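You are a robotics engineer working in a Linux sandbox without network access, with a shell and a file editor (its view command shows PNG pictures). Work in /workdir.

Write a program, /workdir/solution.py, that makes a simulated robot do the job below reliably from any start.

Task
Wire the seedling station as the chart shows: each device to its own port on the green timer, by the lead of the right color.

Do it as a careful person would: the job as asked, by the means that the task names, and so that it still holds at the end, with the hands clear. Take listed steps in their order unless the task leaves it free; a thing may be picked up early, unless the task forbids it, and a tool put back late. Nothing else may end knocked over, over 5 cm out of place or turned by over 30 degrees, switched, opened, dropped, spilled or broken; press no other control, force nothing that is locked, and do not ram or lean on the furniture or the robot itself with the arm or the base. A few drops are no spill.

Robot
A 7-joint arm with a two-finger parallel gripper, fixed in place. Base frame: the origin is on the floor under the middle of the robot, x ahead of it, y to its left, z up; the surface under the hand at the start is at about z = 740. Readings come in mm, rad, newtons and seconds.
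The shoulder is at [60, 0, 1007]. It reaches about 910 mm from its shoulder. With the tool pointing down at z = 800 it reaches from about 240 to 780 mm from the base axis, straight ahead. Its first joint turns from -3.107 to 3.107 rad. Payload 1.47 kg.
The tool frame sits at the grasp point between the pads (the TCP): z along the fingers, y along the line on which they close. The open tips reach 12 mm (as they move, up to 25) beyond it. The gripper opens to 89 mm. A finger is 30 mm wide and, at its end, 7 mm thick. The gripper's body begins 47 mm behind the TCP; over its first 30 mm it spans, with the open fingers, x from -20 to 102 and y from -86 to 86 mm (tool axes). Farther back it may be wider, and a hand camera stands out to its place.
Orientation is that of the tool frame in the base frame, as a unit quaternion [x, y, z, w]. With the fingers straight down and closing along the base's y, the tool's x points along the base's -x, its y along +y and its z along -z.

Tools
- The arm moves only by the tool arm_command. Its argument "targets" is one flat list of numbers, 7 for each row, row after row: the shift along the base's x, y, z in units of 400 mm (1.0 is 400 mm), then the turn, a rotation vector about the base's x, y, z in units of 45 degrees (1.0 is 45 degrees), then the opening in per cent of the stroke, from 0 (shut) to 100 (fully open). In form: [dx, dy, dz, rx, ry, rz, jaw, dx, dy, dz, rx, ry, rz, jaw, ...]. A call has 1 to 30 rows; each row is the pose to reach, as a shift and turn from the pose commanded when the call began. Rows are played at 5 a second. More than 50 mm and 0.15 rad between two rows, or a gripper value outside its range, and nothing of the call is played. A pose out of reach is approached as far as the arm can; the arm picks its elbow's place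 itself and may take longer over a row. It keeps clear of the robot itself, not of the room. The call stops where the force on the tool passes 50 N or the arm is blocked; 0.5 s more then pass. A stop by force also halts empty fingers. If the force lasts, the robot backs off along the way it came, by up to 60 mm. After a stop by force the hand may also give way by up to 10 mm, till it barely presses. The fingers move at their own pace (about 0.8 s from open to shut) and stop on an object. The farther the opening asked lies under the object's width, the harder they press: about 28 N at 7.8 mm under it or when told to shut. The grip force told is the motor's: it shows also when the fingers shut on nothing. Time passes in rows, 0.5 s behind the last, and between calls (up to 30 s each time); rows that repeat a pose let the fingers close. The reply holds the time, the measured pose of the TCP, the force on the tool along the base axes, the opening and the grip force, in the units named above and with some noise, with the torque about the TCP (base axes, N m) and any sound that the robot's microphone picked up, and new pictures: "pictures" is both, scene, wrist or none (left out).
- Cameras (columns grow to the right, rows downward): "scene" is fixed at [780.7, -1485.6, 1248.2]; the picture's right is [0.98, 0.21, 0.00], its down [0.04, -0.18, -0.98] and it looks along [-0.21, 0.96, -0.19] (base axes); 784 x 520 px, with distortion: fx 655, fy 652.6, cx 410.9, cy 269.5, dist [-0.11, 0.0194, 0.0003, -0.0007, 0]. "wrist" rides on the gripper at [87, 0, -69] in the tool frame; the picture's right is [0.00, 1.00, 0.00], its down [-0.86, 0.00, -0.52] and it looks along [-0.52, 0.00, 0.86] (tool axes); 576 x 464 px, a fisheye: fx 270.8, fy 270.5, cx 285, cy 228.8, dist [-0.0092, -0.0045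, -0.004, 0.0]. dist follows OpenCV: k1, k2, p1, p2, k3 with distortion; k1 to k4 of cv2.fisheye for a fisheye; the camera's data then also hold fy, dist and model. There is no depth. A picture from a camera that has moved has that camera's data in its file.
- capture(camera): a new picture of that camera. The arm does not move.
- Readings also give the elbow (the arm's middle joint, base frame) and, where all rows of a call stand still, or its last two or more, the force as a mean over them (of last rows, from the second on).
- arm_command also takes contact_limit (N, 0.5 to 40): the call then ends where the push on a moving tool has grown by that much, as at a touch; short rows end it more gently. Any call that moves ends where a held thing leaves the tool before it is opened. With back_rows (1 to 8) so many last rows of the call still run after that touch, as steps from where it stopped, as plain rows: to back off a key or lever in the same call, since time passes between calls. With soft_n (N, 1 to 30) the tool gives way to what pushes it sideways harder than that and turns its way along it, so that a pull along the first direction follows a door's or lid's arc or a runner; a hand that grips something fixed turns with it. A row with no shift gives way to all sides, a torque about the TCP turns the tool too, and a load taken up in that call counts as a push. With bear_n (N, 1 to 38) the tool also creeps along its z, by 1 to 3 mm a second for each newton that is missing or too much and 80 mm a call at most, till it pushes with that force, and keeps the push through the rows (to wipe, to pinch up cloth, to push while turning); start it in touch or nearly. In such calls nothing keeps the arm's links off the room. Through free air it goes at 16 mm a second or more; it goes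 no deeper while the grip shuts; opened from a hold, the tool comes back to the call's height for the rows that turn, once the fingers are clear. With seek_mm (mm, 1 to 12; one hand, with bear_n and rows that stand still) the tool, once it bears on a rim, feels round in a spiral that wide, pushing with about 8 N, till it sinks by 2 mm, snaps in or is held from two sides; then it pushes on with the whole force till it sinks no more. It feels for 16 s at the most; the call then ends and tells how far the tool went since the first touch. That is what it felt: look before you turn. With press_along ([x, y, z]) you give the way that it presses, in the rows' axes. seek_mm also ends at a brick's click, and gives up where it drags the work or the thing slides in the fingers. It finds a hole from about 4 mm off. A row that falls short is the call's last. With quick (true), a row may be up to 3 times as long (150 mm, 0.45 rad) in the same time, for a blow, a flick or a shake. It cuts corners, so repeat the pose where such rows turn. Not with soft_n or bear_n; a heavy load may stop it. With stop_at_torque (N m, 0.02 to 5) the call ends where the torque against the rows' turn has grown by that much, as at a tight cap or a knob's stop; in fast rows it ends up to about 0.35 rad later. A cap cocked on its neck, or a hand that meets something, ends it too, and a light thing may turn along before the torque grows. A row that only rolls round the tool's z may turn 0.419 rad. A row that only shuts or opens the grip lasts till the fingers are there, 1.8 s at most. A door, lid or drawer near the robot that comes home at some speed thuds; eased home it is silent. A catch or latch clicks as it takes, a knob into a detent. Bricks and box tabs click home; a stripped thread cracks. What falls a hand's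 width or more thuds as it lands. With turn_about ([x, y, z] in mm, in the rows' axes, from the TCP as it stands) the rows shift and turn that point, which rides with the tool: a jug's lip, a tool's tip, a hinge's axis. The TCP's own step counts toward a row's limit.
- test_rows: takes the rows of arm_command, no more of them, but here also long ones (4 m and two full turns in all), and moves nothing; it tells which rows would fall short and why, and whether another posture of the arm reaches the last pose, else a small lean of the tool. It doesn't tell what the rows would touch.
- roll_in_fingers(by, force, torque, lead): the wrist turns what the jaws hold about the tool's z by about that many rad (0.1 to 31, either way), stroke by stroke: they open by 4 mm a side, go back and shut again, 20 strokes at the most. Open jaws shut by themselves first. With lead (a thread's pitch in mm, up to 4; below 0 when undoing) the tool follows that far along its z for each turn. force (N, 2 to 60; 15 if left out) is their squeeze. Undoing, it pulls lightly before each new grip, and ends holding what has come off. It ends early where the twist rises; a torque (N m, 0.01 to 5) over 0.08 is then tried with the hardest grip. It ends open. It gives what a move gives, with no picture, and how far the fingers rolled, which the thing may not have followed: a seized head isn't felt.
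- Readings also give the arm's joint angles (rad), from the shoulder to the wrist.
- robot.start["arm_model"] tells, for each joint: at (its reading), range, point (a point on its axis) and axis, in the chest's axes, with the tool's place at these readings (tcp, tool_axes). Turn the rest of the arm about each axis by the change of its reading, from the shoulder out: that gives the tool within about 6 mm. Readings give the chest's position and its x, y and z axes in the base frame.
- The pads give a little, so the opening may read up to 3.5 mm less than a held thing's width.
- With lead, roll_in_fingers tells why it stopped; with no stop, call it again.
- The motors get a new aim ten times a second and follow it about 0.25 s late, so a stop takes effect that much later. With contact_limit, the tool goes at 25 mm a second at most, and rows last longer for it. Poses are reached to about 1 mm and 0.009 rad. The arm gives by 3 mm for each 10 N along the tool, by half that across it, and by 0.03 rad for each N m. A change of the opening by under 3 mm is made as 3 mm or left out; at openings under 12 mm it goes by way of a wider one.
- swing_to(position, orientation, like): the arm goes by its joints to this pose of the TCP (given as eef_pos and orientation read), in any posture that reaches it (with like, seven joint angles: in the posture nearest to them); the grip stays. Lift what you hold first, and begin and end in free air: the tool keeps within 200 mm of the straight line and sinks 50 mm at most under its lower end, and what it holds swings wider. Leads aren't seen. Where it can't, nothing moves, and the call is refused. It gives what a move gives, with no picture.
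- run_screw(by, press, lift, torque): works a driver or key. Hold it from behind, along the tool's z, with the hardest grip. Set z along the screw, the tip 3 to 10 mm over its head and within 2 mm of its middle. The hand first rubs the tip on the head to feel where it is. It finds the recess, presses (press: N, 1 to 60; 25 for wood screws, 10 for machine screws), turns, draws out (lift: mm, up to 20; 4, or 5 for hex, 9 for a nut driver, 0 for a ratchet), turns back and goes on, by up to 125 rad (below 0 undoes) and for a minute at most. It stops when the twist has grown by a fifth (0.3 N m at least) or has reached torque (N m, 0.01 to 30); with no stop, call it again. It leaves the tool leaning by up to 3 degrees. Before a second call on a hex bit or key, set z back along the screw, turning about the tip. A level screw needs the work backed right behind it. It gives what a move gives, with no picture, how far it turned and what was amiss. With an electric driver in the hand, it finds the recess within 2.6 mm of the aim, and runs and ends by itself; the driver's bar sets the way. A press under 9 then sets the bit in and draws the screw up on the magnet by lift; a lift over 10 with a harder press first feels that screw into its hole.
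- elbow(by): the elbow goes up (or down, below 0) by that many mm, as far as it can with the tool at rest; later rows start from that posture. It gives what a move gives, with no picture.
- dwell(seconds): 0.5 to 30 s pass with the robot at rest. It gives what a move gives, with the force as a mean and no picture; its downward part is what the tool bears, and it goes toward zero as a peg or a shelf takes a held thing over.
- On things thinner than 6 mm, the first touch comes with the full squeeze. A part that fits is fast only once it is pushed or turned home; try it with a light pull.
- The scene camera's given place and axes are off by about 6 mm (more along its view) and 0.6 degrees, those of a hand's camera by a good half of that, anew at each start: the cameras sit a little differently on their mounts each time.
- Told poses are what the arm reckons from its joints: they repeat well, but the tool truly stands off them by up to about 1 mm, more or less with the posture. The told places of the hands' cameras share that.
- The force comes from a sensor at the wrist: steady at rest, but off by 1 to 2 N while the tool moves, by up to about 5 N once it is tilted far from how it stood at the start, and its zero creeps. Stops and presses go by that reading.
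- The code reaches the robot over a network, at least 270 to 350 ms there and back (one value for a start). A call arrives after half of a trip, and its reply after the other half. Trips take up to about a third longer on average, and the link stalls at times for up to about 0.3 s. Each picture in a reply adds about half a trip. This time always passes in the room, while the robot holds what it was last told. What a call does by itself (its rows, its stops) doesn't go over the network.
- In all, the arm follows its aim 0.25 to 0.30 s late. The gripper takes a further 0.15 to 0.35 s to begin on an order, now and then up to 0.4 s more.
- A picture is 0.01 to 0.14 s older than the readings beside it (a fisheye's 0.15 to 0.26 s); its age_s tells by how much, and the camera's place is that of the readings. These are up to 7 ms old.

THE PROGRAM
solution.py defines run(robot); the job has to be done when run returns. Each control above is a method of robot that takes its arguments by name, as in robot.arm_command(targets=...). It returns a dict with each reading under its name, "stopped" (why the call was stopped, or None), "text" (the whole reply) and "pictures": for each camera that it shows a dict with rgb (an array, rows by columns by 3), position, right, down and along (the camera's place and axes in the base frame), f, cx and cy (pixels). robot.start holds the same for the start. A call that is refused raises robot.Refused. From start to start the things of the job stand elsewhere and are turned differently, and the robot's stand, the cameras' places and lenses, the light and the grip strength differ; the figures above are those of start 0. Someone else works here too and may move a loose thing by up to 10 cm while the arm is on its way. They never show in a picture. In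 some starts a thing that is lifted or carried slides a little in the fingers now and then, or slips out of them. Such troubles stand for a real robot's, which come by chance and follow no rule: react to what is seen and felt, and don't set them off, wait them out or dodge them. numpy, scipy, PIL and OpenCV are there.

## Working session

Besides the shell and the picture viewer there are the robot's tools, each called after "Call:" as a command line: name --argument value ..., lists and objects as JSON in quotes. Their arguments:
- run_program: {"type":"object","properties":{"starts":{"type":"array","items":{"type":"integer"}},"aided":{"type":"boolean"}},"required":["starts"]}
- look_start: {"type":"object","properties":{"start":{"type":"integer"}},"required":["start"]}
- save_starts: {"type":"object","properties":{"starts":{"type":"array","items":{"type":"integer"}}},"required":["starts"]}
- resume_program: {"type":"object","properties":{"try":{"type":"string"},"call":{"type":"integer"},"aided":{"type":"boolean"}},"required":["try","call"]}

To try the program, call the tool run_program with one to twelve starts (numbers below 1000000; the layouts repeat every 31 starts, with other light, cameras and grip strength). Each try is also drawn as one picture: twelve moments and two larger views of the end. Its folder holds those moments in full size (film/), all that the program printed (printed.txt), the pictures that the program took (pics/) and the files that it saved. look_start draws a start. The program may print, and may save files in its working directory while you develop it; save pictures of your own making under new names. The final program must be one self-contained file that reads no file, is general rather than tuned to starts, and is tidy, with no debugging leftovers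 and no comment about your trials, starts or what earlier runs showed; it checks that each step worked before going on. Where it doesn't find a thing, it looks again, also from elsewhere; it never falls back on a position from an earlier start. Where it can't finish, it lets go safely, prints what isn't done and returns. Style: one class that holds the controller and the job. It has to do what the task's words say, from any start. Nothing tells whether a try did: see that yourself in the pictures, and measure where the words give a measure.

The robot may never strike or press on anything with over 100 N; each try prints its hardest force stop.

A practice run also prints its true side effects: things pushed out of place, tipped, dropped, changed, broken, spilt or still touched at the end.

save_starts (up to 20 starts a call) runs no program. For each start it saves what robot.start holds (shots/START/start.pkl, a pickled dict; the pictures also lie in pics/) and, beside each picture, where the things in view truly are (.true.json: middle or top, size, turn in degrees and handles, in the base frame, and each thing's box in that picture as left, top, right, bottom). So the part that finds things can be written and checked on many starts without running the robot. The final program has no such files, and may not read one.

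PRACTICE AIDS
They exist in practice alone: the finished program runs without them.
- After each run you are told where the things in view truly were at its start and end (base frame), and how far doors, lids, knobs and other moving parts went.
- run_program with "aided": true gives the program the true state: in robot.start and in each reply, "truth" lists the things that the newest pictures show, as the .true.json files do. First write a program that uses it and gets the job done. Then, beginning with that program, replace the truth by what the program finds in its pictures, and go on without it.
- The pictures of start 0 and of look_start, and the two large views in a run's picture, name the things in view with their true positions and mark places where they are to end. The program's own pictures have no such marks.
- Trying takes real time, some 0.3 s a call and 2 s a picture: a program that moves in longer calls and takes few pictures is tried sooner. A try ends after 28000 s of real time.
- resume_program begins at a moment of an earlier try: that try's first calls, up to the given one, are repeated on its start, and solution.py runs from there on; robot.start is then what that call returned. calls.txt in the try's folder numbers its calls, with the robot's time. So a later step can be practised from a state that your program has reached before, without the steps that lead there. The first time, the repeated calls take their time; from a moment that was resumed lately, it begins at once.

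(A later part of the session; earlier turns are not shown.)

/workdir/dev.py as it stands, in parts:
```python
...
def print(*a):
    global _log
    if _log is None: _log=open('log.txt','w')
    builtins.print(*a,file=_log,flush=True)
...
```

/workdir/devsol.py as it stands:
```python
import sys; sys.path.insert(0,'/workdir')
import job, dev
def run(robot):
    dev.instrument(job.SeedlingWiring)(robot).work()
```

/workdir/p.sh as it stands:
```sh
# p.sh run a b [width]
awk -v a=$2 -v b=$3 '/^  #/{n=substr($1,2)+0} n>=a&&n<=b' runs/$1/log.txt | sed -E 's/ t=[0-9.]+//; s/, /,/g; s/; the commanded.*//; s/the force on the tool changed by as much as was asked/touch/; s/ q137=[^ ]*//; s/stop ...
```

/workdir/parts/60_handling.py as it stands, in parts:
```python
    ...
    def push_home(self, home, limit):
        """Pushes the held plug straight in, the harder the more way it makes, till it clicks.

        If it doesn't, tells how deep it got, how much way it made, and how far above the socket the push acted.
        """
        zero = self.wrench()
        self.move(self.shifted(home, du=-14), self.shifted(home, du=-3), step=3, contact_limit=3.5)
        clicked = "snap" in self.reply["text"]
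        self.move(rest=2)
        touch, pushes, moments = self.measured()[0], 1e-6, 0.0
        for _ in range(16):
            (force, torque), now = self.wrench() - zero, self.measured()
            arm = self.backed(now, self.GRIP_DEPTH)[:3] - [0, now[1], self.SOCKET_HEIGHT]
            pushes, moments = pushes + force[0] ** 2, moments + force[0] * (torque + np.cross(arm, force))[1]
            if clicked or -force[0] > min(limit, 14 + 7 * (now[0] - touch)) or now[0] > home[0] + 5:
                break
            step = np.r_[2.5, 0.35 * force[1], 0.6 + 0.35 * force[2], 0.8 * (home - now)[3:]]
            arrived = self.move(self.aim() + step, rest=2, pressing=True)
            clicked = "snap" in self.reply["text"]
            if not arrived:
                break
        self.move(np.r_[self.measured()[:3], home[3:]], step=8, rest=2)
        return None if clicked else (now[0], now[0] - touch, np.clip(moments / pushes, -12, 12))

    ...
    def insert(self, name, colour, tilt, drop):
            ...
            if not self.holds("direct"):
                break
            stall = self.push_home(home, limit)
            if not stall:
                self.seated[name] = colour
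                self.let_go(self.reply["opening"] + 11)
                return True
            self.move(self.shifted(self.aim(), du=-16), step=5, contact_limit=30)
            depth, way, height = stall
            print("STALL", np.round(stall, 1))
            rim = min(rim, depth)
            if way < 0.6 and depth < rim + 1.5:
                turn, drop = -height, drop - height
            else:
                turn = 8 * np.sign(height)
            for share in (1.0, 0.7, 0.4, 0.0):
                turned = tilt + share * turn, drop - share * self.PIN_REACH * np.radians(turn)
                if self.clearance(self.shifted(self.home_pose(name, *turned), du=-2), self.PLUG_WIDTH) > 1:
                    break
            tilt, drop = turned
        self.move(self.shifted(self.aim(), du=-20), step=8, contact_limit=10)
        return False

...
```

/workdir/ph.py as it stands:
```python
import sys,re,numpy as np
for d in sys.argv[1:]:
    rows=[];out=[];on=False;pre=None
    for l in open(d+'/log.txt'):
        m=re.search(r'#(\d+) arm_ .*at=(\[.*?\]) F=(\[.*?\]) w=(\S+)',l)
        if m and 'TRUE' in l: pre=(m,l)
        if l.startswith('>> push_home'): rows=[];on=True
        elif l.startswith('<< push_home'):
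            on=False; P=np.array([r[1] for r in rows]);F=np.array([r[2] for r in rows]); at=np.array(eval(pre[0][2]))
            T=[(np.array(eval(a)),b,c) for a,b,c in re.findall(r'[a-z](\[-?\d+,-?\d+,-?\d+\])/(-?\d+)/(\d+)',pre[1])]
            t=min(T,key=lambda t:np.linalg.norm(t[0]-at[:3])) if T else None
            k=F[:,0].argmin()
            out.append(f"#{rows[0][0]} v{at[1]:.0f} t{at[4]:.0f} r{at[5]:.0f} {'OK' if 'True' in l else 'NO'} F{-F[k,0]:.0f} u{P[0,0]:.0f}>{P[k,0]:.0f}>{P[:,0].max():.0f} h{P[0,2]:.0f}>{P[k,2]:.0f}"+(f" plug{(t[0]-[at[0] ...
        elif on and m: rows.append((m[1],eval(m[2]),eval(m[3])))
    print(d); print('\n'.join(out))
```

```bash
cd /workdir && sh p.sh 022_start38 1 50 190 | sed 's/TRUE.* b\[\(.*\) b\[\([^ ]*\).*/b[\1 b[\2/' ; tail -3 runs/022_start38/log.txt
```

```text
#1 at=[-36.5,-145.8,96.8,0.0,14.9,-11.7] F=[0.0,0.0,-0.1] w=30.0  
#2 at=[-21.2,-157.4,40.0,-0.2,15.2,-12.3] F=[0.0,0.0,0.3] w=30.0  
#3 at=[-21.2,-156.8,40.1,-0.1,15.3,-12.3] F=[-0.2,0.7,0.2] w=15.9  
#4 at=[-45.1,-157.6,39.9,0.2,15.0,-12.0] F=[-0.1,0.1,0.0] w=15.9  heard: pop
<< unplug True
#5 elbo at=[-44.9,-157.6,40.0,0.1,15.0,-12.0] F=[0.0,0.0,0.0] w=15.9  out of reach,approached as far as the arm can: row 1
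#6 at=[-70.1,-157.0,170.0,-45.0,15.1,0.2] F=[-0.1,0.1,-0.3] w=15.9  
#7 elbo at=[-70.3,-157.1,169.5,-45.1,14.9,0.1] F=[-0.2,0.1,-0.4] w=15.9  out of reach,approached as far as the arm can: row 1
#8 at=[-70.0,-157.5,254.5,-51.6,25.1,0.1] F=[-0.2,0.1,-0.3] w=15.9  
#9 elbo at=[-70.0,-157.8,254.1,-51.6,25.0,0.0] F=[-0.1,-0.1,-0.1] w=15.9  out of reach,approached as far as the arm can: row 1
#10 at=[-69.8,-157.7,337.8,-57.3,35.2,-0.3] F=[-0.1,0.1,-0.5] w=15.9  
#11 elbo at=[-69.7,-157.6,337.8,-57.3,35.2,-0.3] F=[0.1,-0.1,-0.2] w=15.9  out of reach,approached as far as the arm can: row 1
#12 at=[-70.0,-157.5,421.9,-61.8,45.0,0.1] F=[-0.1,0.1,-0.4] w=15.9  
#13 elbo at=[-70.2,-157.5,421.7,-61.8,45.0,0.1] F=[0.1,0.1,-0.3] w=15.9  out of reach,approached as far as the arm can: row 1
#14 at=[-47.3,-238.4,421.4,-71.8,44.8,0.0] F=[0.0,0.0,0.0] w=15.9  
#15 elbo at=[-47.2,-238.2,421.6,-71.8,44.8,0.0] F=[-0.1,0.1,-0.1] w=15.9  out of reach,approached as far as the arm can: row 1
#16 at=[-23.0,-319.1,421.6,-75.8,45.0,-0.1] F=[-0.1,0.1,-0.5] w=15.9  
#17 elbo at=[-23.0,-318.8,421.6,-75.8,45.0,-0.1] F=[-0.1,0.1,-0.3] w=15.9  out of reach,approached as far as the arm can: row 1
#18 at=[-0.1,-400.9,421.6,-77.3,45.3,0.4] F=[0.1,-0.0,-0.5] w=15.9  
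#19 at=[-0.1,-399.4,394.7,-80.2,44.8,-0.4] F=[0.0,0.1,-0.1] w=15.9  
#20 at=[0.4,-399.6,367.5,-83.5,44.8,-0.1] F=[0.1,-0.0,-0.1] w=15.9  
#21 at=[-0.1,-400.5,341.9,-87.0,45.6,0.2] F=[-0.1,0.3,0.0] w=15.9  
#22 at=[-23.4,-318.9,284.6,-78.6,34.7,-0.2] F=[0.0,0.3,0.2] w=15.9  
#23 at=[-47.0,-238.6,227.1,-63.3,25.0,0.0] F=[0.1,-0.0,0.0] w=15.9  
#24 at=[-70.0,-157.4,169.8,-45.2,15.1,0.1] F=[0.0,0.4,-0.2] w=15.9  
>> plug_in
#25 at=[-70.0,-157.7,170.0,-45.2,15.1,0.1] F=[-0.1,0.3,-0.1] w=15.9  
#26 at=[-69.5,-156.8,169.8,-45.2,15.1,0.1] F=[-0.2,0.4,-0.1] w=15.9  
#27 at=[-120.2,-157.2,69.6,-45.2,15.1,0.1] F=[-0.3,0.0,0.2] w=15.9  
#28 at=[-119.8,-156.1,70.2,-33.6,15.0,-0.3] F=[-0.1,0.1,0.0] w=15.9  
#29 at=[-120.6,-155.1,70.5,-44.3,15.1,0.1] F=[0.1,0.1,0.1] w=15.9  
#30 at=[-119.7,-152.1,69.2,-55.0,14.9,0.1] F=[0.0,0.0,0.1] w=15.9  
#31 at=[-119.8,-152.6,69.8,-63.4,15.3,-0.2] F=[0.0,0.1,0.2] w=15.9  
#32 at=[-54.3,-150.6,68.8,0.1,14.6,-11.7] F=[-0.1,0.3,0.0] w=15.9  
#33 elbo at=[-54.7,-151.1,68.9,-0.1,14.7,-11.7] F=[-0.3,0.4,0.0] w=15.9  out of reach,approached as far as the arm can: row 1
#34 at=[-54.7,-151.3,68.8,-0.1,15.1,-11.9] F=[-0.2,0.1,-0.1] w=15.9  
#35 elbo at=[-54.7,-151.2,68.8,-0.1,15.1,-11.9] F=[-0.1,-0.1,-0.1] w=15.9  out of reach,approached as far as the arm can: row 1
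#36 at=[-47.4,-157.4,38.9,0.4,14.9,-12.4] F=[-0.1,0.1,0.0] w=15.9  
>> insert
#37 at=[-40.9,-157.5,40.5,-0.1,15.1,-12.0] F=[-0.2,0.1,-0.0] w=15.9 PIC b[-35,-158,40]/1/90 b[-53,-290,8]/10
>> push_home
#38 at=[-29.1,-156.6,40.0,-0.0,15.0,-11.9] F=[0.3,1.0,-0.3] w=15.9  stopped in row 6: touch
#39 at=[-29.6,-156.8,40.0,0.1,15.0,-11.9] F=[0.1,2.0,0.2] w=15.9  
#40 at=[-28.6,-156.7,40.0,-0.0,14.9,-12.0] F=[-2.5,2.2,1.5] w=15.9  
#41 at=[-27.4,-156.8,40.2,-0.2,14.8,-12.1] F=[-4.8,1.7,1.3] w=15.9  
#42 at=[-26.9,-156.6,40.4,-0.2,14.6,-12.0] F=[-6.5,1.2,0.6] w=15.9  
#43 at=[-26.1,-156.7,40.0,-0.3,14.9,-11.9] F=[-8.5,0.8,-0.2] w=15.9  
#44 at=[-25.3,-156.9,40.2,0.4,14.6,-12.1] F=[-11.3,0.3,-0.1] w=15.9  
#45 at=[-24.7,-156.9,40.3,-0.2,14.9,-12.1] F=[-14.5,1.2,1.2] w=15.9  
#46 at=[-20.8,-156.7,40.1,-0.3,14.8,-12.0] F=[-11.6,0.2,-1.9] w=15.9  heard: snap
#47 at=[-20.8,-156.8,40.0,0.1,15.3,-12.1] F=[0.7,2.7,-0.1] w=15.9  
<< push_home True
#48 at=[-21.1,-157.9,40.2,0.1,15.3,-12.1] F=[0.2,1.1,0.0] w=26.7  
#49 at=[-74.1,-117.2,228.6,-34.4,-0.2,0.1] F=[-0.1,0.5,0.0] w=26.7  
<< insert True
<< plug_in True
<< hoist 
#50 at=[-120.0,-116.8,280.6,-51.2,0.1,-0.1] F=[0.0,0.6,-0.1] w=26.7  
  #97 arm_ t=735.6 at=[-117.9, -129.6, 110.4, -180.0, -0.2, -0.2] F=[-0.1, -0.1, -0.1] w=30.0 q137=0.4,-0.0,-0.4 PIC TRUE r[-15,-78,40]/-0/90 r[-16,236,40]/2/91 y[-16,157,40]/2/91 y[-16,26,40]/-0/90 b[-16,-156,40]/1/90 b[-16,-25,40]/180/90 w[125,495,8]/-1/90 w[124,447,8]/-1/90
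[ 0.2 -2.1 -1.3 -0.2 -1.4 -0.8]
<< inspect True
```

View /workdir/runs/022_start38/film.png

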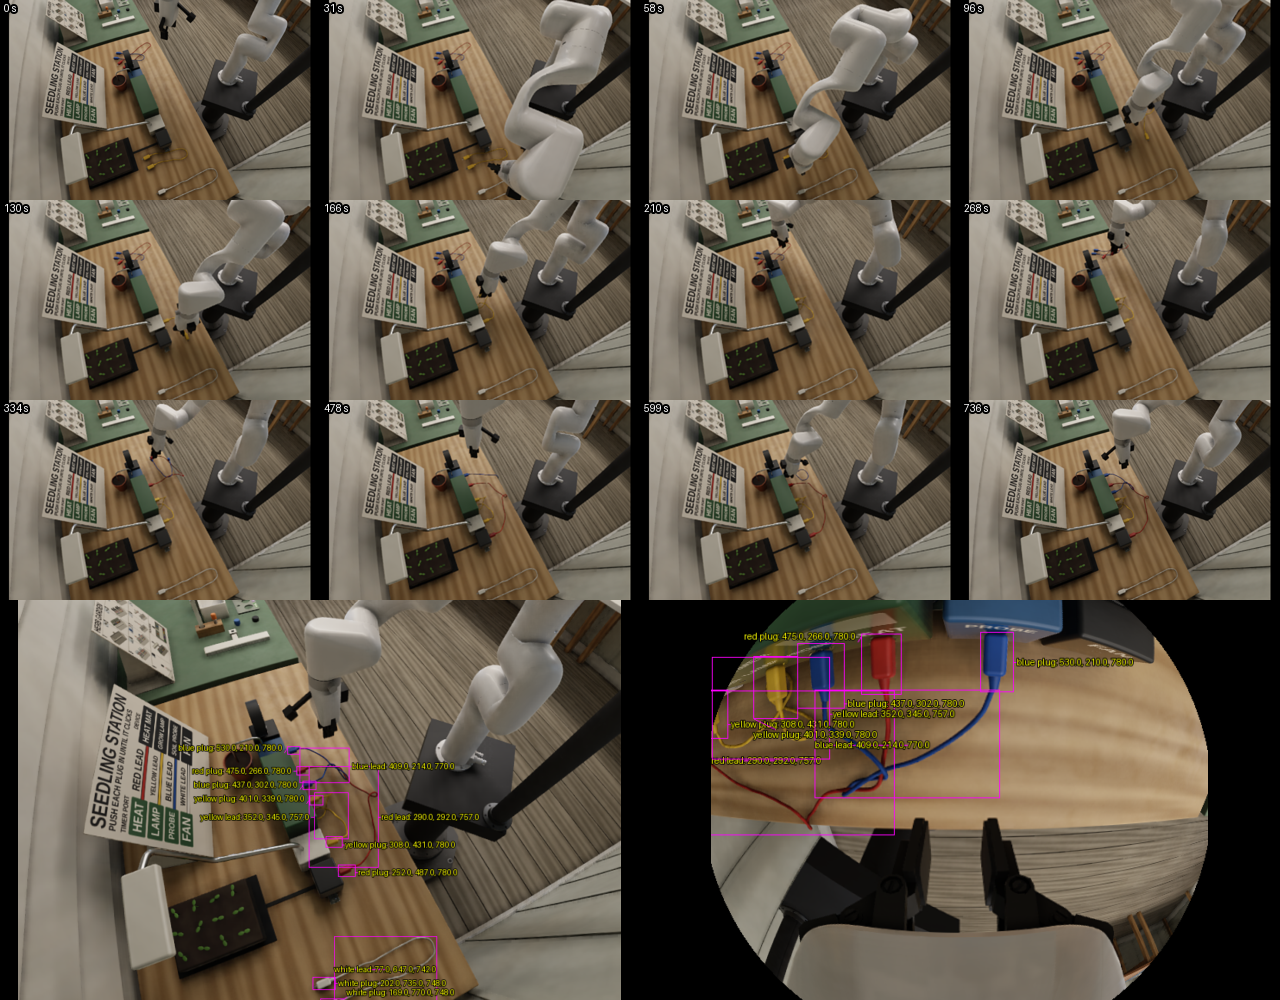

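```bash
cd /workdir && echo "020_start47 181 j.hoist('red'); j.wire('red'); j.inspect()" > call.txt; sh p.sh 020_start47 180 182 100
```

```text
#180 at=[-0.2,-420.2,189.7,-46.7,-0.1,0.2] F=[-0.6,-0.4,0.1] w=26.8  
#181 at=[0.3,-420.0,190.0,-46.7,0.2,0.1] F=[-0.4,0.0,0.6] w=88.8 PIC TRUE r[138,-274,9]/-41/90 r[-16
GRIP red -> None cpu 0.2 [[138.0,-275.0,319.0,0.83]]
#182 at=[-59.1,-180.2,170.3,-39.8,-0.2,0.0] F=[-0.5,0.5,0.5] w=88.8 PIC TRUE r[138,-274,9]/-41/90 r[
GRIP red -> None cpu 0.2 [[138.0,-275.0,319.0,0.83]]
```

Call:
resume_program --try "020_start47" --call 181 --aided true

```text
start 47: the program ran to its end; ended at 917 s after 148 calls; force stops 0; side effects: none; picture: runs/023_start47/film.png
truly, at the start (base frame, mm): red lead middle [611.0, 234.0, 820.0]; red plug middle [687.0, 269.0, 748.0], turned -72.0 degrees; red plug middle [702.0, 223.0, 748.0], turned -72.0 degrees; yellow lead middle [165.0, 568.0, 743.0]; yellow plug middle [207.0, 671.0, 748.0], turned -28.0 degrees; yellow plug middle [250.0, 648.0, 748.0], turned -28.0 degrees; blue lead middle [726.0, 178.0, 743.0]; blue plug middle [834.0, 214.0, 748.0], turned -84.0 degrees; blue plug middle [839.0, 166.0, 748.0], turned -84.0 degrees; white lead middle [60.0, 697.0, 742.0]; white plug middle [174.0, 800.0, 748.0], turned -57.0 degrees; white plug middle [200.0, 760.0, 748.0], turned -57.0 degrees
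truly, at the end (base frame, mm): red lead middle [248.0, 335.0, 753.0]; red plug middle [216.0, 523.0, 779.0], turned -59.0 degrees; red plug middle [439.0, 301.0, 779.0], turned -45.0 degrees; yellow lead middle [284.0, 410.0, 771.0]; yellow plug middle [273.0, 467.0, 780.0], turned -44.0 degrees; yellow plug middle [365.0, 374.0, 780.0], turned -45.0 degrees; blue lead middle [741.0, 118.0, 743.0]; blue plug middle [822.0, 200.0, 748.0], turned -54.0 degrees; blue plug middle [841.0, 165.0, 748.0], turned -60.0 degrees; white lead middle [60.0, 697.0, 742.0]; white plug middle [174.0, 800.0, 748.0], turned -57.0 degrees; white plug middle [200.0, 760.0, 748.0], turned -57.0 degrees
```

```bash
cd /workdir; python br.py runs/023_start47 | cut -c1-330; python ph.py runs/023_start47; grep -E "STALL" runs/023_start47/log.txt; tail -3 runs/023_start47/log.txt | cut -c1-330
```

```text
== runs/023_start47
 [#4 unplug [-45,-78,40,0,14,-5]F[1,-1,0] w16.0 heard: pop] unplug=True [#12 hoist [-29,-375,602,-56,44,0]F[-1,0,0] w15.6 stopped in row 1: the held thing left the tool] push_home=False
STALL [-29.    2.6   0.2] push_home=False
STALL [-29.2   2.   -2.5] push_home=False
STALL [-28.5   2.8  -2.7] plug_in=True hoist=
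#85 x2 (red,direct,[-68,-358,9,14,15,0],32,c0.4p[-62,-356,14],m0.80 s0.18)  push_home=False [#118 insert [-25,235,44,0,15,18]F[1,2,0] w16.0 stopped in row 4: touch]
STALL [-25.2   7.6   4.1] push_home=False
STALL [-33.    0.   -2.9] plug_in=True [#143 inspect [-119,187,275,58,-0,-0]F[-0,0,1] w26.8 OOR MAST's body]
[1.9 1.4 0.2 2.2] inspect=True (+0 looks, #148)
runs/023_start47
#25 v-79 t15 r-6 NO F33 u-32>-29>-29 h40>41 plug[5,1,39]/0/89
#39 v-78 t23 r-4 NO F29 u-31>-29>-29 h36>37 plug[7,0,31]/4/109
#52 v-79 t15 r-6 NO F34 u-31>-28>-28 h40>41 plug[6,0,36]/2/101
#67 v-78 t7 r-6 OK F24 u-31>-26>-21 h44>45 plug[5,0,38]/1/93
#103 v236 t15 r18 NO F34 u-33>-25>-25 h42>44 plug[8,1,39]/20/84
#120 v237 t22 r16 NO F16 u-33>-33>-33 h36>37 plug[8,0,36]/-5/91
#129 v238 t26 r16 OK F24 u-33>-28>-24 h39>39 plug[7,0,37]/-16/94
STALL [-29.    2.6   0.2]
STALL [-29.2   2.   -2.5]
STALL [-28.5   2.8  -2.7]
STALL [-25.2   7.6   4.1]
STALL [-33.    0.   -2.9]
  #148 arm_ t=917.0 at=[-117.8, 56.3, 109.6, 179.8, -0.3, -0.1] F=[-0.7, 0.5, 1.4] w=30.0 q137=1.2,-0.2,0.2 PIC TRUE r[-17,237,39]/-14/94 r[-17,-78,39]/0/91 y[-17,157,40]/1/90 y[-17,26,40]/0/90 b[183,-420,8]/-9/90 b[171,-458,8]/-15/90 w[149,463,8]/-12/90 w[139,416,8]/-12/90
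[1.9 1.4 0.2 2.2]
<< inspect True
```

View /workdir/runs/023_start47/film.png

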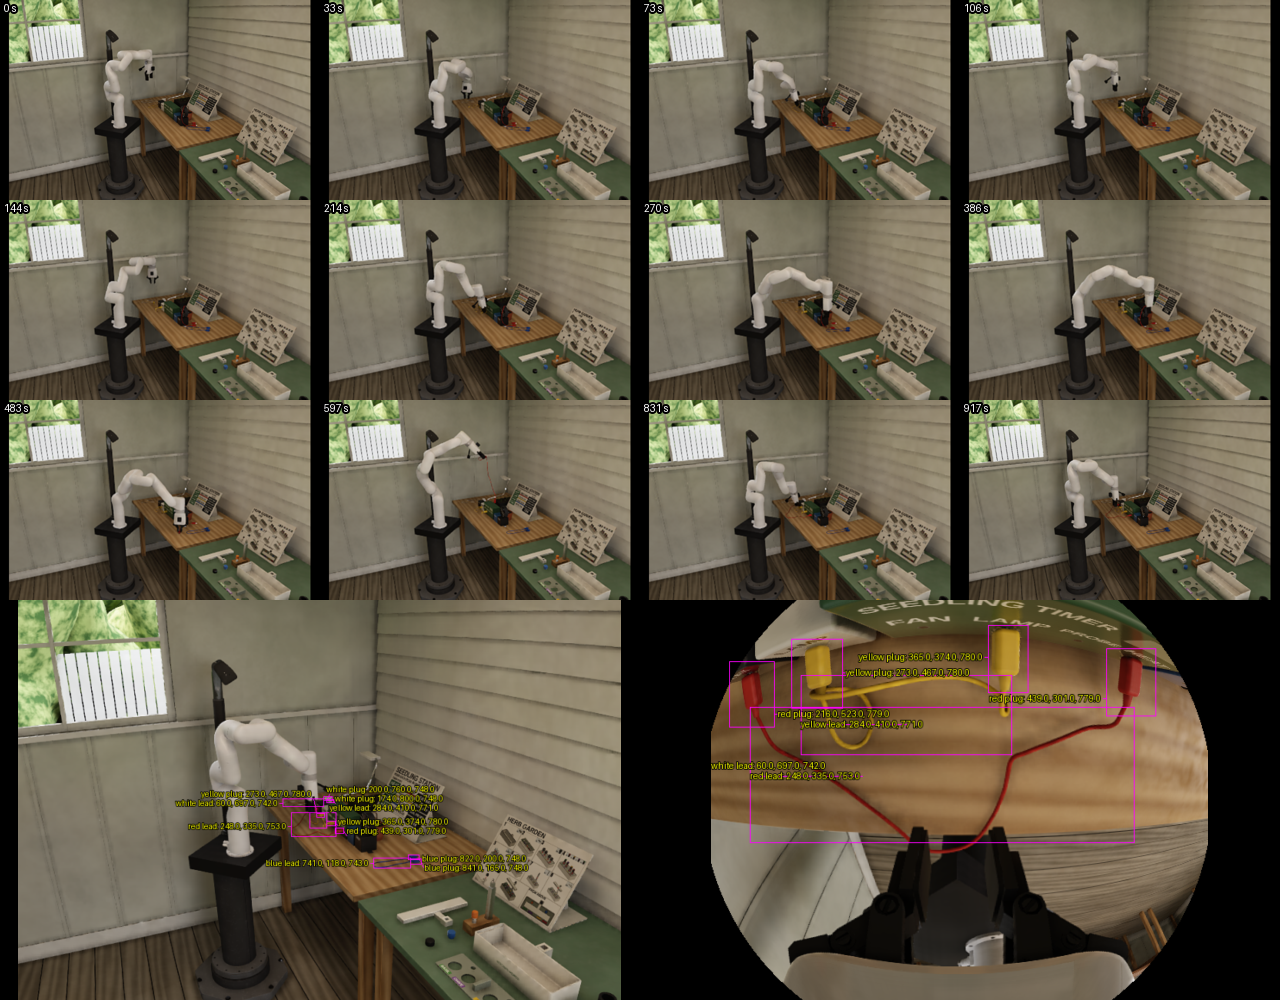

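```bash
cd /workdir && python ph.py runs/020_start47; sh p.sh 023_start47 11 13 150;  sh p.sh 023_start47 24 38 130;  sh p.sh 023_start47 102 139 130
```

```text
runs/020_start47
#25 v157 t15 r0 OK F20 u-32>-27>-23 h41>42 plug[7,-1,40]/0/90
#73 v26 t15 r6 OK F15 u-32>-25>-25 h42>42 plug[7,1,41]/0/90
#165 v-78 t10 r-6 OK F24 u-31>-26>-22 h40>41 plug[6,-1,40]/0/90
#234 v-158 t15 r-0 OK F24 u-31>-26>-22 h42>43 plug[5,1,39]/0/90
#276 v-26 t15 r-2 OK F17 u-31>-26>-20 h42>42 plug[6,0,40]/0/90
#320 v78 t15 r0 OK F12 u-27>-22>-18 h42>42 plug[2,0,40]/0/90
#351 v-237 t15 r-14 OK F25 u-28>-23>-19 h41>41 plug[3,0,40]/0/90
#11 at=[-32.1,-376.7,603.8,-56.7,45.0,-0.1] F=[-0.7,-0.0,0.7] w=16.0  
#12 at=[-29.3,-375.7,602.8,-56.5,44.9,0.0] F=[-1.1,0.2,0.8] w=15.6  stopped in row 1: the held thing left the tool
#13 at=[-25.6,-326.2,603.4,-53.4,45.1,0.0] F=[1.1,1.5,0.3] w=15.6  
>> plug_in
#24 at=[-41.3,-78.6,39.5,-0.0,14.9,-6.2] F=[0.8,1.2,0.5] w=16.0 PIC TRUE r[-63,-358,8]/-11/90 r[-36,-78,39]/0/89 y[-17,157,40]/1/9
>> push_home
#25 at=[-31.8,-79.1,40.5,-0.2,14.9,-6.2] F=[-1.3,-0.7,1.6] w=16.8  stopped in row 6: touch
#26 at=[-31.7,-79.0,40.5,-0.2,14.8,-6.1] F=[-2.0,-1.6,1.6] w=16.8  
#27 at=[-30.6,-79.0,40.4,0.4,15.1,-6.0] F=[-4.3,-0.9,1.2] w=16.8  
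#28 at=[-29.9,-79.1,40.8,-0.1,14.7,-6.1] F=[-8.0,0.2,3.2] w=16.8  
#29 at=[-29.8,-79.1,40.9,0.0,14.3,-5.7] F=[-10.2,0.8,1.8] w=16.8  
#30 at=[-29.6,-79.2,40.9,0.1,14.8,-5.9] F=[-13.8,0.8,1.8] w=16.8  
#31 at=[-29.5,-79.2,41.0,0.1,14.6,-6.0] F=[-17.4,0.8,2.4] w=16.8  
#32 at=[-29.4,-79.2,41.2,0.3,14.2,-6.0] F=[-21.4,0.7,3.2] w=16.8  
#33 at=[-29.3,-79.0,41.0,-0.3,14.7,-6.1] F=[-24.9,1.4,3.1] w=16.8  
#34 at=[-29.3,-79.2,41.2,0.1,14.6,-6.1] F=[-29.5,0.9,3.0] w=16.8  
#35 at=[-29.0,-79.1,41.3,0.2,14.2,-6.1] F=[-33.2,1.2,3.7] w=16.8  
#36 at=[-29.1,-78.7,40.6,-0.1,15.3,-6.0] F=[-2.1,-2.3,1.0] w=16.8  
<< push_home False
#37 at=[-44.5,-78.6,41.0,0.0,15.5,-5.7] F=[-0.5,0.4,1.2] w=16.8  
STALL [-29.    2.6   0.2]
#38 at=[-41.3,-77.5,35.6,-0.1,23.0,-4.3] F=[-0.5,0.5,1.1] w=16.8 PIC TRUE r[-63,-357,8]/25/90 r[-34,-77,31]/4/109 y[-17,157,40]/1/
>> push_home
#102 at=[-41.9,236.2,41.2,-0.1,15.0,18.0] F=[-0.7,0.4,1.2] w=16.0 PIC TRUE r[-34,237,39]/20/84 r[-17,-78,40]/0/91 y[-17,157,40]/1/
>> push_home
#103 at=[-32.6,236.1,42.5,-0.1,15.0,18.0] F=[-0.7,0.3,1.0] w=16.0  stopped in row 6: touch
#104 at=[-32.8,236.4,42.2,-0.1,15.0,18.0] F=[-0.7,0.2,1.1] w=16.0  
#105 at=[-32.7,236.3,42.3,-0.0,14.8,18.0] F=[-5.6,-0.9,3.5] w=16.0  
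#106 at=[-29.8,235.2,44.3,0.2,15.2,17.8] F=[-6.3,-0.7,3.0] w=16.0  
#107 at=[-29.2,235.5,44.6,0.4,14.7,18.2] F=[-8.1,-0.7,3.2] w=16.0  
#108 at=[-29.1,235.7,44.6,-0.2,14.6,17.9] F=[-11.3,-1.0,3.3] w=16.0  
#109 at=[-28.7,235.7,44.7,-0.1,14.6,17.7] F=[-14.5,-1.3,3.3] w=16.0  
#110 at=[-28.6,235.4,44.7,0.2,14.5,18.1] F=[-16.2,-0.7,1.7] w=16.0  
#111 at=[-28.4,235.5,44.6,0.2,14.8,18.2] F=[-19.4,0.1,2.4] w=16.0  
#112 at=[-27.6,235.4,44.5,-0.1,14.5,17.7] F=[-23.0,-1.2,3.3] w=16.0  
#113 at=[-27.3,235.2,44.4,0.2,14.8,17.9] F=[-25.6,-0.1,1.4] w=16.0  
#114 at=[-25.7,235.4,44.4,0.2,14.8,17.9] F=[-27.9,-1.2,2.6] w=16.0  
#115 at=[-25.8,235.4,44.4,0.1,14.7,18.0] F=[-29.8,-1.1,2.0] w=16.0  
#116 at=[-25.2,235.5,44.4,0.2,14.8,18.0] F=[-34.3,-1.8,2.6] w=16.0  
#117 at=[-25.1,235.4,44.4,0.2,15.1,17.9] F=[-1.5,0.3,0.9] w=16.0  
<< push_home False
#118 at=[-25.3,235.5,44.2,0.2,15.9,18.1] F=[1.4,2.0,0.0] w=16.0  stopped in row 4: touch
STALL [-25.2   7.6   4.1]
#119 at=[-41.9,236.8,37.5,0.2,22.5,15.9] F=[-0.7,0.2,1.3] w=16.0 PIC TRUE r[-34,237,36]/-5/91 r[-17,-78,40]/0/91 y[-17,157,40]/1/9
>> push_home
#120 at=[-33.0,237.3,36.4,-0.2,22.9,16.1] F=[-1.2,0.2,1.1] w=16.0  stopped in row 6: touch
#121 at=[-33.0,237.6,37.5,-0.2,23.0,16.1] F=[-1.0,0.2,1.4] w=16.0  
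#122 at=[-33.0,237.4,37.2,-0.3,22.6,16.0] F=[-4.7,-0.2,1.8] w=16.0  
#123 at=[-33.0,237.3,37.0,0.3,22.6,15.9] F=[-9.9,-0.9,2.8] w=16.0  
#124 at=[-33.0,237.4,36.9,0.1,22.7,15.8] F=[-13.1,-0.9,2.8] w=16.0  
#125 at=[-33.0,237.4,37.0,0.3,22.5,15.8] F=[-16.1,-1.0,3.1] w=16.0  
#126 at=[-33.0,236.9,37.0,0.1,22.9,16.0] F=[-1.7,0.2,1.5] w=16.0  
<< push_home False
#127 at=[-49.0,237.0,36.8,0.1,22.9,16.0] F=[-0.6,0.3,1.3] w=16.0  
STALL [-33.    0.   -2.9]
#128 at=[-40.8,237.6,38.6,-0.3,25.6,15.9] F=[-0.8,0.3,1.2] w=16.0 PIC TRUE r[-34,238,37]/-16/94 r[-17,-78,40]/0/91 y[-17,157,40]/1
>> push_home
#129 at=[-33.1,237.0,39.1,0.1,26.3,16.2] F=[-0.8,0.8,1.4] w=16.0  stopped in row 6: touch
#130 at=[-33.0,236.9,39.1,0.1,26.3,16.2] F=[-0.9,1.1,1.3] w=16.0  
#131 at=[-31.5,237.0,39.2,0.3,26.1,15.7] F=[-3.3,0.7,2.0] w=16.0  
#132 at=[-30.7,237.1,39.2,0.0,25.6,16.1] F=[-6.3,0.5,2.0] w=16.0  
#133 at=[-30.2,237.1,39.3,0.0,25.4,16.1] F=[-8.8,-0.3,2.0] w=16.0  
#134 at=[-29.1,237.3,39.4,0.1,25.8,16.1] F=[-11.1,0.0,1.8] w=16.0  
#135 at=[-28.9,237.2,39.5,0.0,25.8,16.0] F=[-15.0,-0.9,3.6] w=16.0  
#136 at=[-28.5,237.1,39.5,0.1,25.4,16.0] F=[-17.7,-0.8,2.4] w=16.0  
#137 at=[-28.1,237.3,39.5,-0.1,25.5,15.7] F=[-20.8,-0.5,2.7] w=16.0  
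#138 at=[-27.7,237.0,39.4,0.1,25.7,15.8] F=[-24.2,-0.8,2.4] w=16.0  
#139 at=[-24.6,237.0,39.8,0.2,25.5,15.9] F=[-20.9,0.9,0.2] w=16.0  heard: snap
```

```bash
cd /workdir && python - <<'EOF'
p='parts/60_handling.py'; s=open(p).read()
s=s.replace("If it doesn't, tells how deep it got, how much","If it doesn't, tells where the hand got, how much")
s=s.replace("return None if clicked else (now[0], now[0] - touch,","return None if clicked else (now, now[0] - touch,")
s=s.replace('''            depth, way, height = stall
            print("STALL", np.round(stall, 1))
            rim = min(rim, depth)
            if way < 0.6 and depth < rim + 1.5:
                turn, drop = -height, drop - height
            else:
                turn = 8 * np.sign(height)
''','''            place, way, height = stall
            print("STALL", np.round([place[0], place[2] - home[2], way, height], 1))
            rim, drop = min(rim, place[0]), drop + place[2] - home[2]
            if way < 0.6 and place[0] < rim + 1.5:
                turn, drop = -height, drop - height
            else:
                turn = 8 * np.sign(height - 0.5)
''')
open(p,'w').write(s)
EOF
sh build.sh; cp devsol.py solution.py; cp -r parts parts_v7
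```

```text
(no output)
```

Call:
run_program --starts '[38,41,47,40,66,69,72,78,71,74,70,90]' --aided true

```text
start 38: the program ran to its end; ended at 1583 s after 646 calls; force stops 0; side effects: none; picture: runs/024_start38/film.png
truly, at the start (base frame, mm): red lead middle [688.0, 21.0, 743.0]; red plug middle [702.0, 177.0, 748.0], turned -18.0 degrees; red plug middle [754.0, 159.0, 749.0], turned -16.0 degrees; yellow lead middle [222.0, 574.0, 743.0]; yellow plug middle [291.0, 658.0, 748.0], turned -41.0 degrees; yellow plug middle [327.0, 627.0, 748.0], turned -41.0 degrees; blue lead middle [700.0, 78.0, 744.0]; blue plug middle [802.0, 133.0, 748.0], turned -73.0 degrees; blue plug middle [813.0, 84.0, 748.0], turned -73.0 degrees; white lead middle [77.0, 647.0, 742.0]; white plug middle [169.0, 770.0, 748.0], turned -46.0 degrees; white plug middle [202.0, 735.0, 748.0], turned -46.0 degrees
truly, at the end (base frame, mm): red lead middle [301.0, 292.0, 763.0]; red plug middle [475.0, 266.0, 780.0], turned -45.0 degrees; red plug middle [252.0, 487.0, 780.0], turned -42.0 degrees; yellow lead middle [312.0, 319.0, 764.0]; yellow plug middle [309.0, 432.0, 780.0], turned -44.0 degrees; yellow plug middle [401.0, 339.0, 780.0], turned -45.0 degrees; blue lead middle [463.0, 266.0, 783.0]; blue plug middle [528.0, 208.0, 780.0], turned -45.0 degrees; blue plug middle [437.0, 302.0, 781.0], turned 101.0 degrees; white lead middle [389.0, 206.0, 758.0]; white plug middle [587.0, 153.0, 780.0], turned -45.0 degrees; white plug middle [364.0, 376.0, 780.0], turned -45.0 degrees

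start 41: the program ran to its end; ended at 924 s after 353 calls; force stops 0; side effects: none; picture: runs/024_start41/film.png
truly, at the start (base frame, mm): red lead middle [650.0, 177.0, 743.0]; red plug middle [691.0, 325.0, 748.0], turned -25.0 degrees; red plug middle [735.0, 304.0, 748.0], turned -25.0 degrees; yellow lead middle [183.0, 642.0, 745.0]; yellow plug middle [217.0, 738.0, 748.0], turned -12.0 degrees; yellow plug middle [264.0, 728.0, 748.0], turned -12.0 degrees; blue lead middle [695.0, 184.0, 744.0]; blue plug middle [800.0, 240.0, 748.0], turned -69.0 degrees; blue plug middle [804.0, 191.0, 748.0], turned -71.0 degrees; white lead middle [45.0, 641.0, 742.0]; white plug middle [97.0, 786.0, 748.0], turned -29.0 degrees; white plug middle [139.0, 763.0, 748.0], turned -29.0 degrees
truly, at the end (base frame, mm): red lead middle [255.0, 389.0, 757.0]; red plug middle [404.0, 337.0, 780.0], turned -45.0 degrees; red plug middle [182.0, 559.0, 780.0], turned -43.0 degrees; yellow lead middle [266.0, 459.0, 771.0]; yellow plug middle [238.0, 503.0, 780.0], turned -45.0 degrees; yellow plug middle [331.0, 410.0, 780.0], turned -45.0 degrees; blue lead middle [341.0, 306.0, 760.0]; blue plug middle [367.0, 373.0, 780.0], turned -45.0 degrees; blue plug middle [459.0, 281.0, 780.0], turned -48.0 degrees; white lead middle [333.0, 263.0, 758.0]; white plug middle [516.0, 224.0, 780.0], turned -45.0 degrees; white plug middle [293.0, 445.0, 782.0], turned -43.0 degrees

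start 47: the program ran to its end; ended at 4435 s after 1433 calls; force stops 1, the hardest at 50 N; side effects: none; picture: runs/024_start47/film.png
truly, at the start (base frame, mm): red lead middle [611.0, 234.0, 820.0]; red plug middle [687.0, 269.0, 748.0], turned -72.0 degrees; red plug middle [702.0, 223.0, 748.0], turned -72.0 degrees; yellow lead middle [165.0, 568.0, 743.0]; yellow plug middle [207.0, 671.0, 748.0], turned -28.0 degrees; yellow plug middle [250.0, 648.0, 748.0], turned -28.0 degrees; blue lead middle [726.0, 178.0, 743.0]; blue plug middle [834.0, 214.0, 748.0], turned -84.0 degrees; blue plug middle [839.0, 166.0, 748.0], turned -84.0 degrees; white lead middle [60.0, 697.0, 742.0]; white plug middle [174.0, 800.0, 748.0], turned -57.0 degrees; white plug middle [200.0, 760.0, 748.0], turned -57.0 degrees
truly, at the end (base frame, mm): red lead middle [489.0, 136.0, 757.0]; red plug middle [662.0, -37.0, 752.0], turned -73.0 degrees; red plug middle [440.0, 301.0, 780.0], turned 122.0 degrees; yellow lead middle [301.0, 395.0, 757.0]; yellow plug middle [274.0, 467.0, 780.0], turned -45.0 degrees; yellow plug middle [365.0, 374.0, 780.0], turned -45.0 degrees; blue lead middle [384.0, 227.0, 754.0]; blue plug middle [495.0, 245.0, 780.0], turned -45.0 degrees; blue plug middle [403.0, 338.0, 780.0], turned -45.0 degrees; white lead middle [406.0, 208.0, 760.0]; white plug middle [551.0, 188.0, 779.0], turned -46.0 degrees; white plug middle [328.0, 410.0, 780.0], turned -44.0 degrees

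start 40: the program ran to its end; ended at 1021 s after 407 calls; force stops 0; side effects: none; picture: runs/024_start40/film.png
truly, at the start (base frame, mm): red lead middle [603.0, 78.0, 799.0]; red plug middle [680.0, 169.0, 750.0], turned -51.0 degrees; red plug middle [712.0, 133.0, 748.0], turned -51.0 degrees; yellow lead middle [174.0, 598.0, 743.0]; yellow plug middle [270.0, 661.0, 748.0], turned -69.0 degrees; yellow plug middle [287.0, 617.0, 748.0], turned -69.0 degrees; blue lead middle [640.0, 42.0, 743.0]; blue plug middle [741.0, 96.0, 748.0], turned -74.0 degrees; blue plug middle [754.0, 50.0, 748.0], turned -74.0 degrees; white lead middle [45.0, 586.0, 742.0]; white plug middle [126.0, 717.0, 748.0], turned -41.0 degrees; white plug middle [162.0, 686.0, 748.0], turned -41.0 degrees
truly, at the end (base frame, mm): red lead middle [282.0, 359.0, 786.0]; red plug middle [216.0, 452.0, 780.0], turned -161.0 degrees; red plug middle [438.0, 230.0, 779.0], turned -40.0 degrees; yellow lead middle [252.0, 283.0, 757.0]; yellow plug middle [365.0, 304.0, 779.0], turned -46.0 degrees; yellow plug middle [273.0, 396.0, 779.0], turned -43.0 degrees; blue lead middle [376.0, 186.0, 765.0]; blue plug middle [402.0, 267.0, 780.0], turned -45.0 degrees; blue plug middle [494.0, 174.0, 780.0], turned -48.0 degrees; white lead middle [366.0, 158.0, 756.0]; white plug middle [552.0, 118.0, 779.0], turned -45.0 degrees; white plug middle [329.0, 340.0, 779.0], turned -44.0 degrees

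start 66: the program ran to its end; ended at 794 s after 307 calls; force stops 0; side effects: none; picture: runs/024_start66/film.png
truly, at the start (base frame, mm): red lead middle [584.0, 148.0, 743.0]; red plug middle [651.0, 288.0, 748.0], turned -34.0 degrees; red plug middle [690.0, 259.0, 748.0], turned -34.0 degrees; yellow lead middle [163.0, 654.0, 748.0]; yellow plug middle [214.0, 751.0, 748.0], turned -31.0 degrees; yellow plug middle [255.0, 726.0, 748.0], turned -31.0 degrees; blue lead middle [581.0, 40.0, 744.0]; blue plug middle [678.0, 97.0, 748.0], turned -68.0 degrees; blue plug middle [695.0, 57.0, 748.0], turned -71.0 degrees; white lead middle [-12.0, 542.0, 740.0]; white plug middle [79.0, 666.0, 748.0], turned -45.0 degrees; white plug middle [113.0, 632.0, 748.0], turned -45.0 degrees
truly, at the end (base frame, mm): red lead middle [212.0, 363.0, 760.0]; red plug middle [182.0, 558.0, 780.0], turned 137.0 degrees; red plug middle [403.0, 337.0, 780.0], turned -47.0 degrees; yellow lead middle [232.0, 389.0, 763.0]; yellow plug middle [238.0, 502.0, 780.0], turned -43.0 degrees; yellow plug middle [331.0, 410.0, 780.0], turned -45.0 degrees; blue lead middle [161.0, 300.0, 647.0]; blue plug middle [163.0, 282.0, 532.0], turned 98.0 degrees; blue plug middle [157.0, 318.0, 536.0], turned 99.0 degrees; white lead middle [331.0, 264.0, 760.0]; white plug middle [516.0, 223.0, 780.0], turned -45.0 degrees; white plug middle [294.0, 447.0, 780.0], turned -45.0 degrees

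start 69: the program ran to its end; ended at 1652 s after 583 calls; force stops 0; side effects: none; picture: runs/024_start69/film.png
truly, at the start (base frame, mm): red lead middle [688.0, 21.0, 743.0]; red plug middle [702.0, 177.0, 748.0], turned -18.0 degrees; red plug middle [754.0, 159.0, 749.0], turned -16.0 degrees; yellow lead middle [222.0, 574.0, 743.0]; yellow plug middle [291.0, 658.0, 748.0], turned -41.0 degrees; yellow plug middle [327.0, 627.0, 748.0], turned -41.0 degrees; blue lead middle [700.0, 78.0, 744.0]; blue plug middle [802.0, 133.0, 748.0], turned -73.0 degrees; blue plug middle [813.0, 84.0, 748.0], turned -73.0 degrees; white lead middle [77.0, 647.0, 742.0]; white plug middle [169.0, 770.0, 748.0], turned -46.0 degrees; white plug middle [202.0, 735.0, 748.0], turned -46.0 degrees
truly, at the end (base frame, mm): red lead middle [335.0, 274.0, 761.0]; red plug middle [475.0, 265.0, 779.0], turned -44.0 degrees; red plug middle [252.0, 488.0, 779.0], turned -43.0 degrees; yellow lead middle [313.0, 316.0, 764.0]; yellow plug middle [309.0, 431.0, 780.0], turned -43.0 degrees; yellow plug middle [401.0, 339.0, 779.0], turned -46.0 degrees; blue lead middle [476.0, 254.0, 773.0]; blue plug middle [529.0, 207.0, 780.0], turned -42.0 degrees; blue plug middle [437.0, 302.0, 781.0], turned 103.0 degrees; white lead middle [385.0, 201.0, 760.0]; white plug middle [587.0, 153.0, 779.0], turned -47.0 degrees; white plug middle [365.0, 376.0, 780.0], turned -45.0 degrees

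start 72: the program ran to its end; ended at 879 s after 337 calls; force stops 0; side effects: none; picture: runs/024_start72/film.png
truly, at the start (base frame, mm): red lead middle [650.0, 177.0, 743.0]; red plug middle [691.0, 325.0, 748.0], turned -25.0 degrees; red plug middle [735.0, 304.0, 748.0], turned -25.0 degrees; yellow lead middle [183.0, 642.0, 745.0]; yellow plug middle [217.0, 738.0, 748.0], turned -12.0 degrees; yellow plug middle [264.0, 728.0, 748.0], turned -12.0 degrees; blue lead middle [695.0, 184.0, 744.0]; blue plug middle [800.0, 240.0, 748.0], turned -69.0 degrees; blue plug middle [804.0, 191.0, 748.0], turned -71.0 degrees; white lead middle [45.0, 641.0, 742.0]; white plug middle [97.0, 786.0, 748.0], turned -29.0 degrees; white plug middle [139.0, 763.0, 748.0], turned -29.0 degrees
truly, at the end (base frame, mm): red lead middle [251.0, 386.0, 758.0]; red plug middle [404.0, 337.0, 780.0], turned -45.0 degrees; red plug middle [182.0, 559.0, 780.0], turned -43.0 degrees; yellow lead middle [254.0, 450.0, 768.0]; yellow plug middle [238.0, 503.0, 780.0], turned -45.0 degrees; yellow plug middle [331.0, 410.0, 780.0], turned -45.0 degrees; blue lead middle [337.0, 305.0, 761.0]; blue plug middle [367.0, 373.0, 780.0], turned -45.0 degrees; blue plug middle [458.0, 281.0, 779.0], turned -48.0 degrees; white lead middle [332.0, 264.0, 757.0]; white plug middle [516.0, 224.0, 780.0], turned -45.0 degrees; white plug middle [294.0, 447.0, 780.0], turned -45.0 degrees

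start 78: the program ran to its end; ended at 1397 s after 495 calls; force stops 0; side effects: none; picture: runs/024_start78/film.png
truly, at the start (base frame, mm): red lead middle [611.0, 234.0, 820.0]; red plug middle [687.0, 269.0, 748.0], turned -72.0 degrees; red plug middle [702.0, 223.0, 748.0], turned -72.0 degrees; yellow lead middle [165.0, 568.0, 743.0]; yellow plug middle [207.0, 671.0, 748.0], turned -28.0 degrees; yellow plug middle [250.0, 648.0, 748.0], turned -28.0 degrees; blue lead middle [726.0, 178.0, 743.0]; blue plug middle [834.0, 214.0, 748.0], turned -84.0 degrees; blue plug middle [839.0, 166.0, 748.0], turned -84.0 degrees; white lead middle [60.0, 697.0, 742.0]; white plug middle [174.0, 800.0, 748.0], turned -57.0 degrees; white plug middle [200.0, 760.0, 748.0], turned -57.0 degrees
truly, at the end (base frame, mm): red lead middle [338.0, 362.0, 776.0]; red plug middle [217.0, 523.0, 780.0], turned 27.0 degrees; red plug middle [437.0, 299.0, 781.0], turned -46.0 degrees; yellow lead middle [301.0, 395.0, 757.0]; yellow plug middle [273.0, 466.0, 780.0], turned -44.0 degrees; yellow plug middle [366.0, 374.0, 780.0], turned -45.0 degrees; blue lead middle [382.0, 224.0, 761.0]; blue plug middle [495.0, 245.0, 780.0], turned -45.0 degrees; blue plug middle [400.0, 336.0, 780.0], turned -46.0 degrees; white lead middle [367.0, 227.0, 760.0]; white plug middle [552.0, 189.0, 780.0], turned -45.0 degrees; white plug middle [329.0, 411.0, 780.0], turned -45.0 degrees

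start 71: the program ran to its end; ended at 934 s after 348 calls; force stops 0; side effects: none; picture: runs/024_start71/film.png
truly, at the start (base frame, mm): red lead middle [604.0, 77.0, 799.0]; red plug middle [681.0, 169.0, 750.0], turned -51.0 degrees; red plug middle [712.0, 132.0, 748.0], turned -51.0 degrees; yellow lead middle [174.0, 598.0, 743.0]; yellow plug middle [270.0, 661.0, 748.0], turned -69.0 degrees; yellow plug middle [287.0, 616.0, 748.0], turned -69.0 degrees; blue lead middle [640.0, 42.0, 743.0]; blue plug middle [741.0, 96.0, 748.0], turned -74.0 degrees; blue plug middle [754.0, 50.0, 748.0], turned -74.0 degrees; white lead middle [45.0, 586.0, 742.0]; white plug middle [126.0, 717.0, 748.0], turned -41.0 degrees
truly, at the end (base frame, mm): red lead middle [287.0, 290.0, 761.0]; red plug middle [217.0, 452.0, 780.0], turned -44.0 degrees; red plug middle [439.0, 230.0, 779.0], turned -129.0 degrees; yellow lead middle [252.0, 288.0, 756.0]; yellow plug middle [365.0, 304.0, 780.0], turned -47.0 degrees; yellow plug middle [274.0, 396.0, 780.0], turned -45.0 degrees; blue lead middle [381.0, 155.0, 761.0]; blue plug middle [494.0, 174.0, 780.0], turned -46.0 degrees; blue plug middle [403.0, 267.0, 780.0], turned -45.0 degrees; white lead middle [366.0, 155.0, 759.0]; white plug middle [552.0, 117.0, 779.0], turned -45.0 degrees; white plug middle [329.0, 339.0, 780.0], turned -44.0 degrees

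start 74: the program ran to its end; ended at 813 s after 314 calls; force stops 0; side effects: none; picture: runs/024_start74/film.png
truly, at the start (base frame, mm): red lead middle [650.0, 46.0, 742.0]; red plug middle [711.0, 174.0, 748.0], turned -16.0 degrees; red plug middle [757.0, 161.0, 748.0], turned -16.0 degrees; yellow lead middle [205.0, 558.0, 742.0]; yellow plug middle [264.0, 651.0, 748.0], turned -37.0 degrees; yellow plug middle [302.0, 623.0, 748.0], turned -37.0 degrees; blue lead middle [670.0, -22.0, 743.0]; blue plug middle [735.0, 71.0, 748.0], turned -47.0 degrees; blue plug middle [768.0, 36.0, 748.0], turned -47.0 degrees; white lead middle [110.0, 573.0, 742.0]; white plug middle [190.0, 703.0, 748.0], turned -23.0 degrees
truly, at the end (base frame, mm): red lead middle [322.0, 332.0, 762.0]; red plug middle [252.0, 488.0, 780.0], turned -45.0 degrees; red plug middle [475.0, 266.0, 780.0], turned -45.0 degrees; yellow lead middle [312.0, 322.0, 762.0]; yellow plug middle [309.0, 432.0, 780.0], turned -45.0 degrees; yellow plug middle [400.0, 339.0, 780.0], turned -47.0 degrees; blue lead middle [418.0, 190.0, 761.0]; blue plug middle [531.0, 210.0, 780.0], turned -45.0 degrees; blue plug middle [437.0, 302.0, 780.0], turned -45.0 degrees; white lead middle [389.0, 202.0, 758.0]; white plug middle [587.0, 154.0, 780.0], turned -45.0 degrees; white plug middle [364.0, 376.0, 780.0], turned -45.0 degrees

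start 70: the program ran to its end; ended at 891 s after 363 calls; force stops 0; side effects: none; picture: runs/024_start70/film.png
truly, at the start (base frame, mm): red lead middle [655.0, 152.0, 742.0]; red plug middle [747.0, 276.0, 748.0], turned -46.0 degrees; red plug middle [780.0, 242.0, 748.0], turned -46.0 degrees; yellow lead middle [188.0, 645.0, 745.0]; yellow plug middle [280.0, 710.0, 749.0], turned -69.0 degrees; yellow plug middle [298.0, 674.0, 748.0], turned -64.0 degrees; blue lead middle [688.0, 21.0, 743.0]; blue plug middle [719.0, 131.0, 748.0], turned -28.0 degrees; blue plug middle [762.0, 109.0, 748.0], turned -28.0 degrees; white lead middle [180.0, 639.0, 743.0]; white plug middle [210.0, 790.0, 748.0], turned -22.0 degrees; white plug middle [255.0, 774.0, 748.0], turned -21.0 degrees
truly, at the end (base frame, mm): red lead middle [335.0, 368.0, 764.0]; red plug middle [475.0, 337.0, 780.0], turned -45.0 degrees; red plug middle [253.0, 558.0, 780.0], turned -41.0 degrees; yellow lead middle [338.0, 379.0, 765.0]; yellow plug middle [309.0, 501.0, 780.0], turned -42.0 degrees; yellow plug middle [401.0, 410.0, 780.0], turned -45.0 degrees; blue lead middle [417.0, 260.0, 759.0]; blue plug middle [530.0, 280.0, 780.0], turned -46.0 degrees; blue plug middle [438.0, 373.0, 779.0], turned -44.0 degrees; white lead middle [418.0, 299.0, 766.0]; white plug middle [586.0, 224.0, 779.0], turned -141.0 degrees; white plug middle [364.0, 446.0, 780.0], turned -43.0 degrees

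start 90: the program ran to its end; ended at 957 s after 369 calls; force stops 0; side effects: none; picture: runs/024_start90/film.png
truly, at the start (base frame, mm): red lead middle [491.0, -243.0, 742.0]; red plug middle [644.0, -208.0, 748.0], turned -96.0 degrees; red plug middle [640.0, -256.0, 748.0], turned -96.0 degrees; yellow lead middle [415.0, 475.0, 743.0]; yellow plug middle [527.0, 453.0, 748.0], turned -113.0 degrees; yellow plug middle [508.0, 409.0, 748.0], turned -113.0 degrees; blue lead middle [564.0, -389.0, 743.0]; blue plug middle [651.0, -315.0, 748.0], turned -62.0 degrees; blue plug middle [674.0, -357.0, 748.0], turned -62.0 degrees; white lead middle [523.0, 472.0, 747.0]; white plug middle [664.0, 536.0, 748.0], turned -78.0 degrees; white plug middle [674.0, 489.0, 748.0], turned -78.0 degrees
truly, at the end (base frame, mm): red lead middle [381.0, 135.0, 762.0]; red plug middle [474.0, 2.0, 780.0], turned -90.0 degrees; red plug middle [473.0, 316.0, 780.0], turned -87.0 degrees; yellow lead middle [375.0, 159.0, 761.0]; yellow plug middle [474.0, 106.0, 780.0], turned -90.0 degrees; yellow plug middle [473.0, 236.0, 779.0], turned -88.0 degrees; blue lead middle [379.0, -10.0, 759.0]; blue plug middle [472.0, -77.0, 780.0], turned -91.0 degrees; blue plug middle [473.0, 54.0, 780.0], turned -89.0 degrees; white lead middle [388.0, 38.0, 767.0]; white plug middle [473.0, 157.0, 780.0], turned -88.0 degrees; white plug middle [473.0, -156.0, 780.0], turned -92.0 degrees
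```

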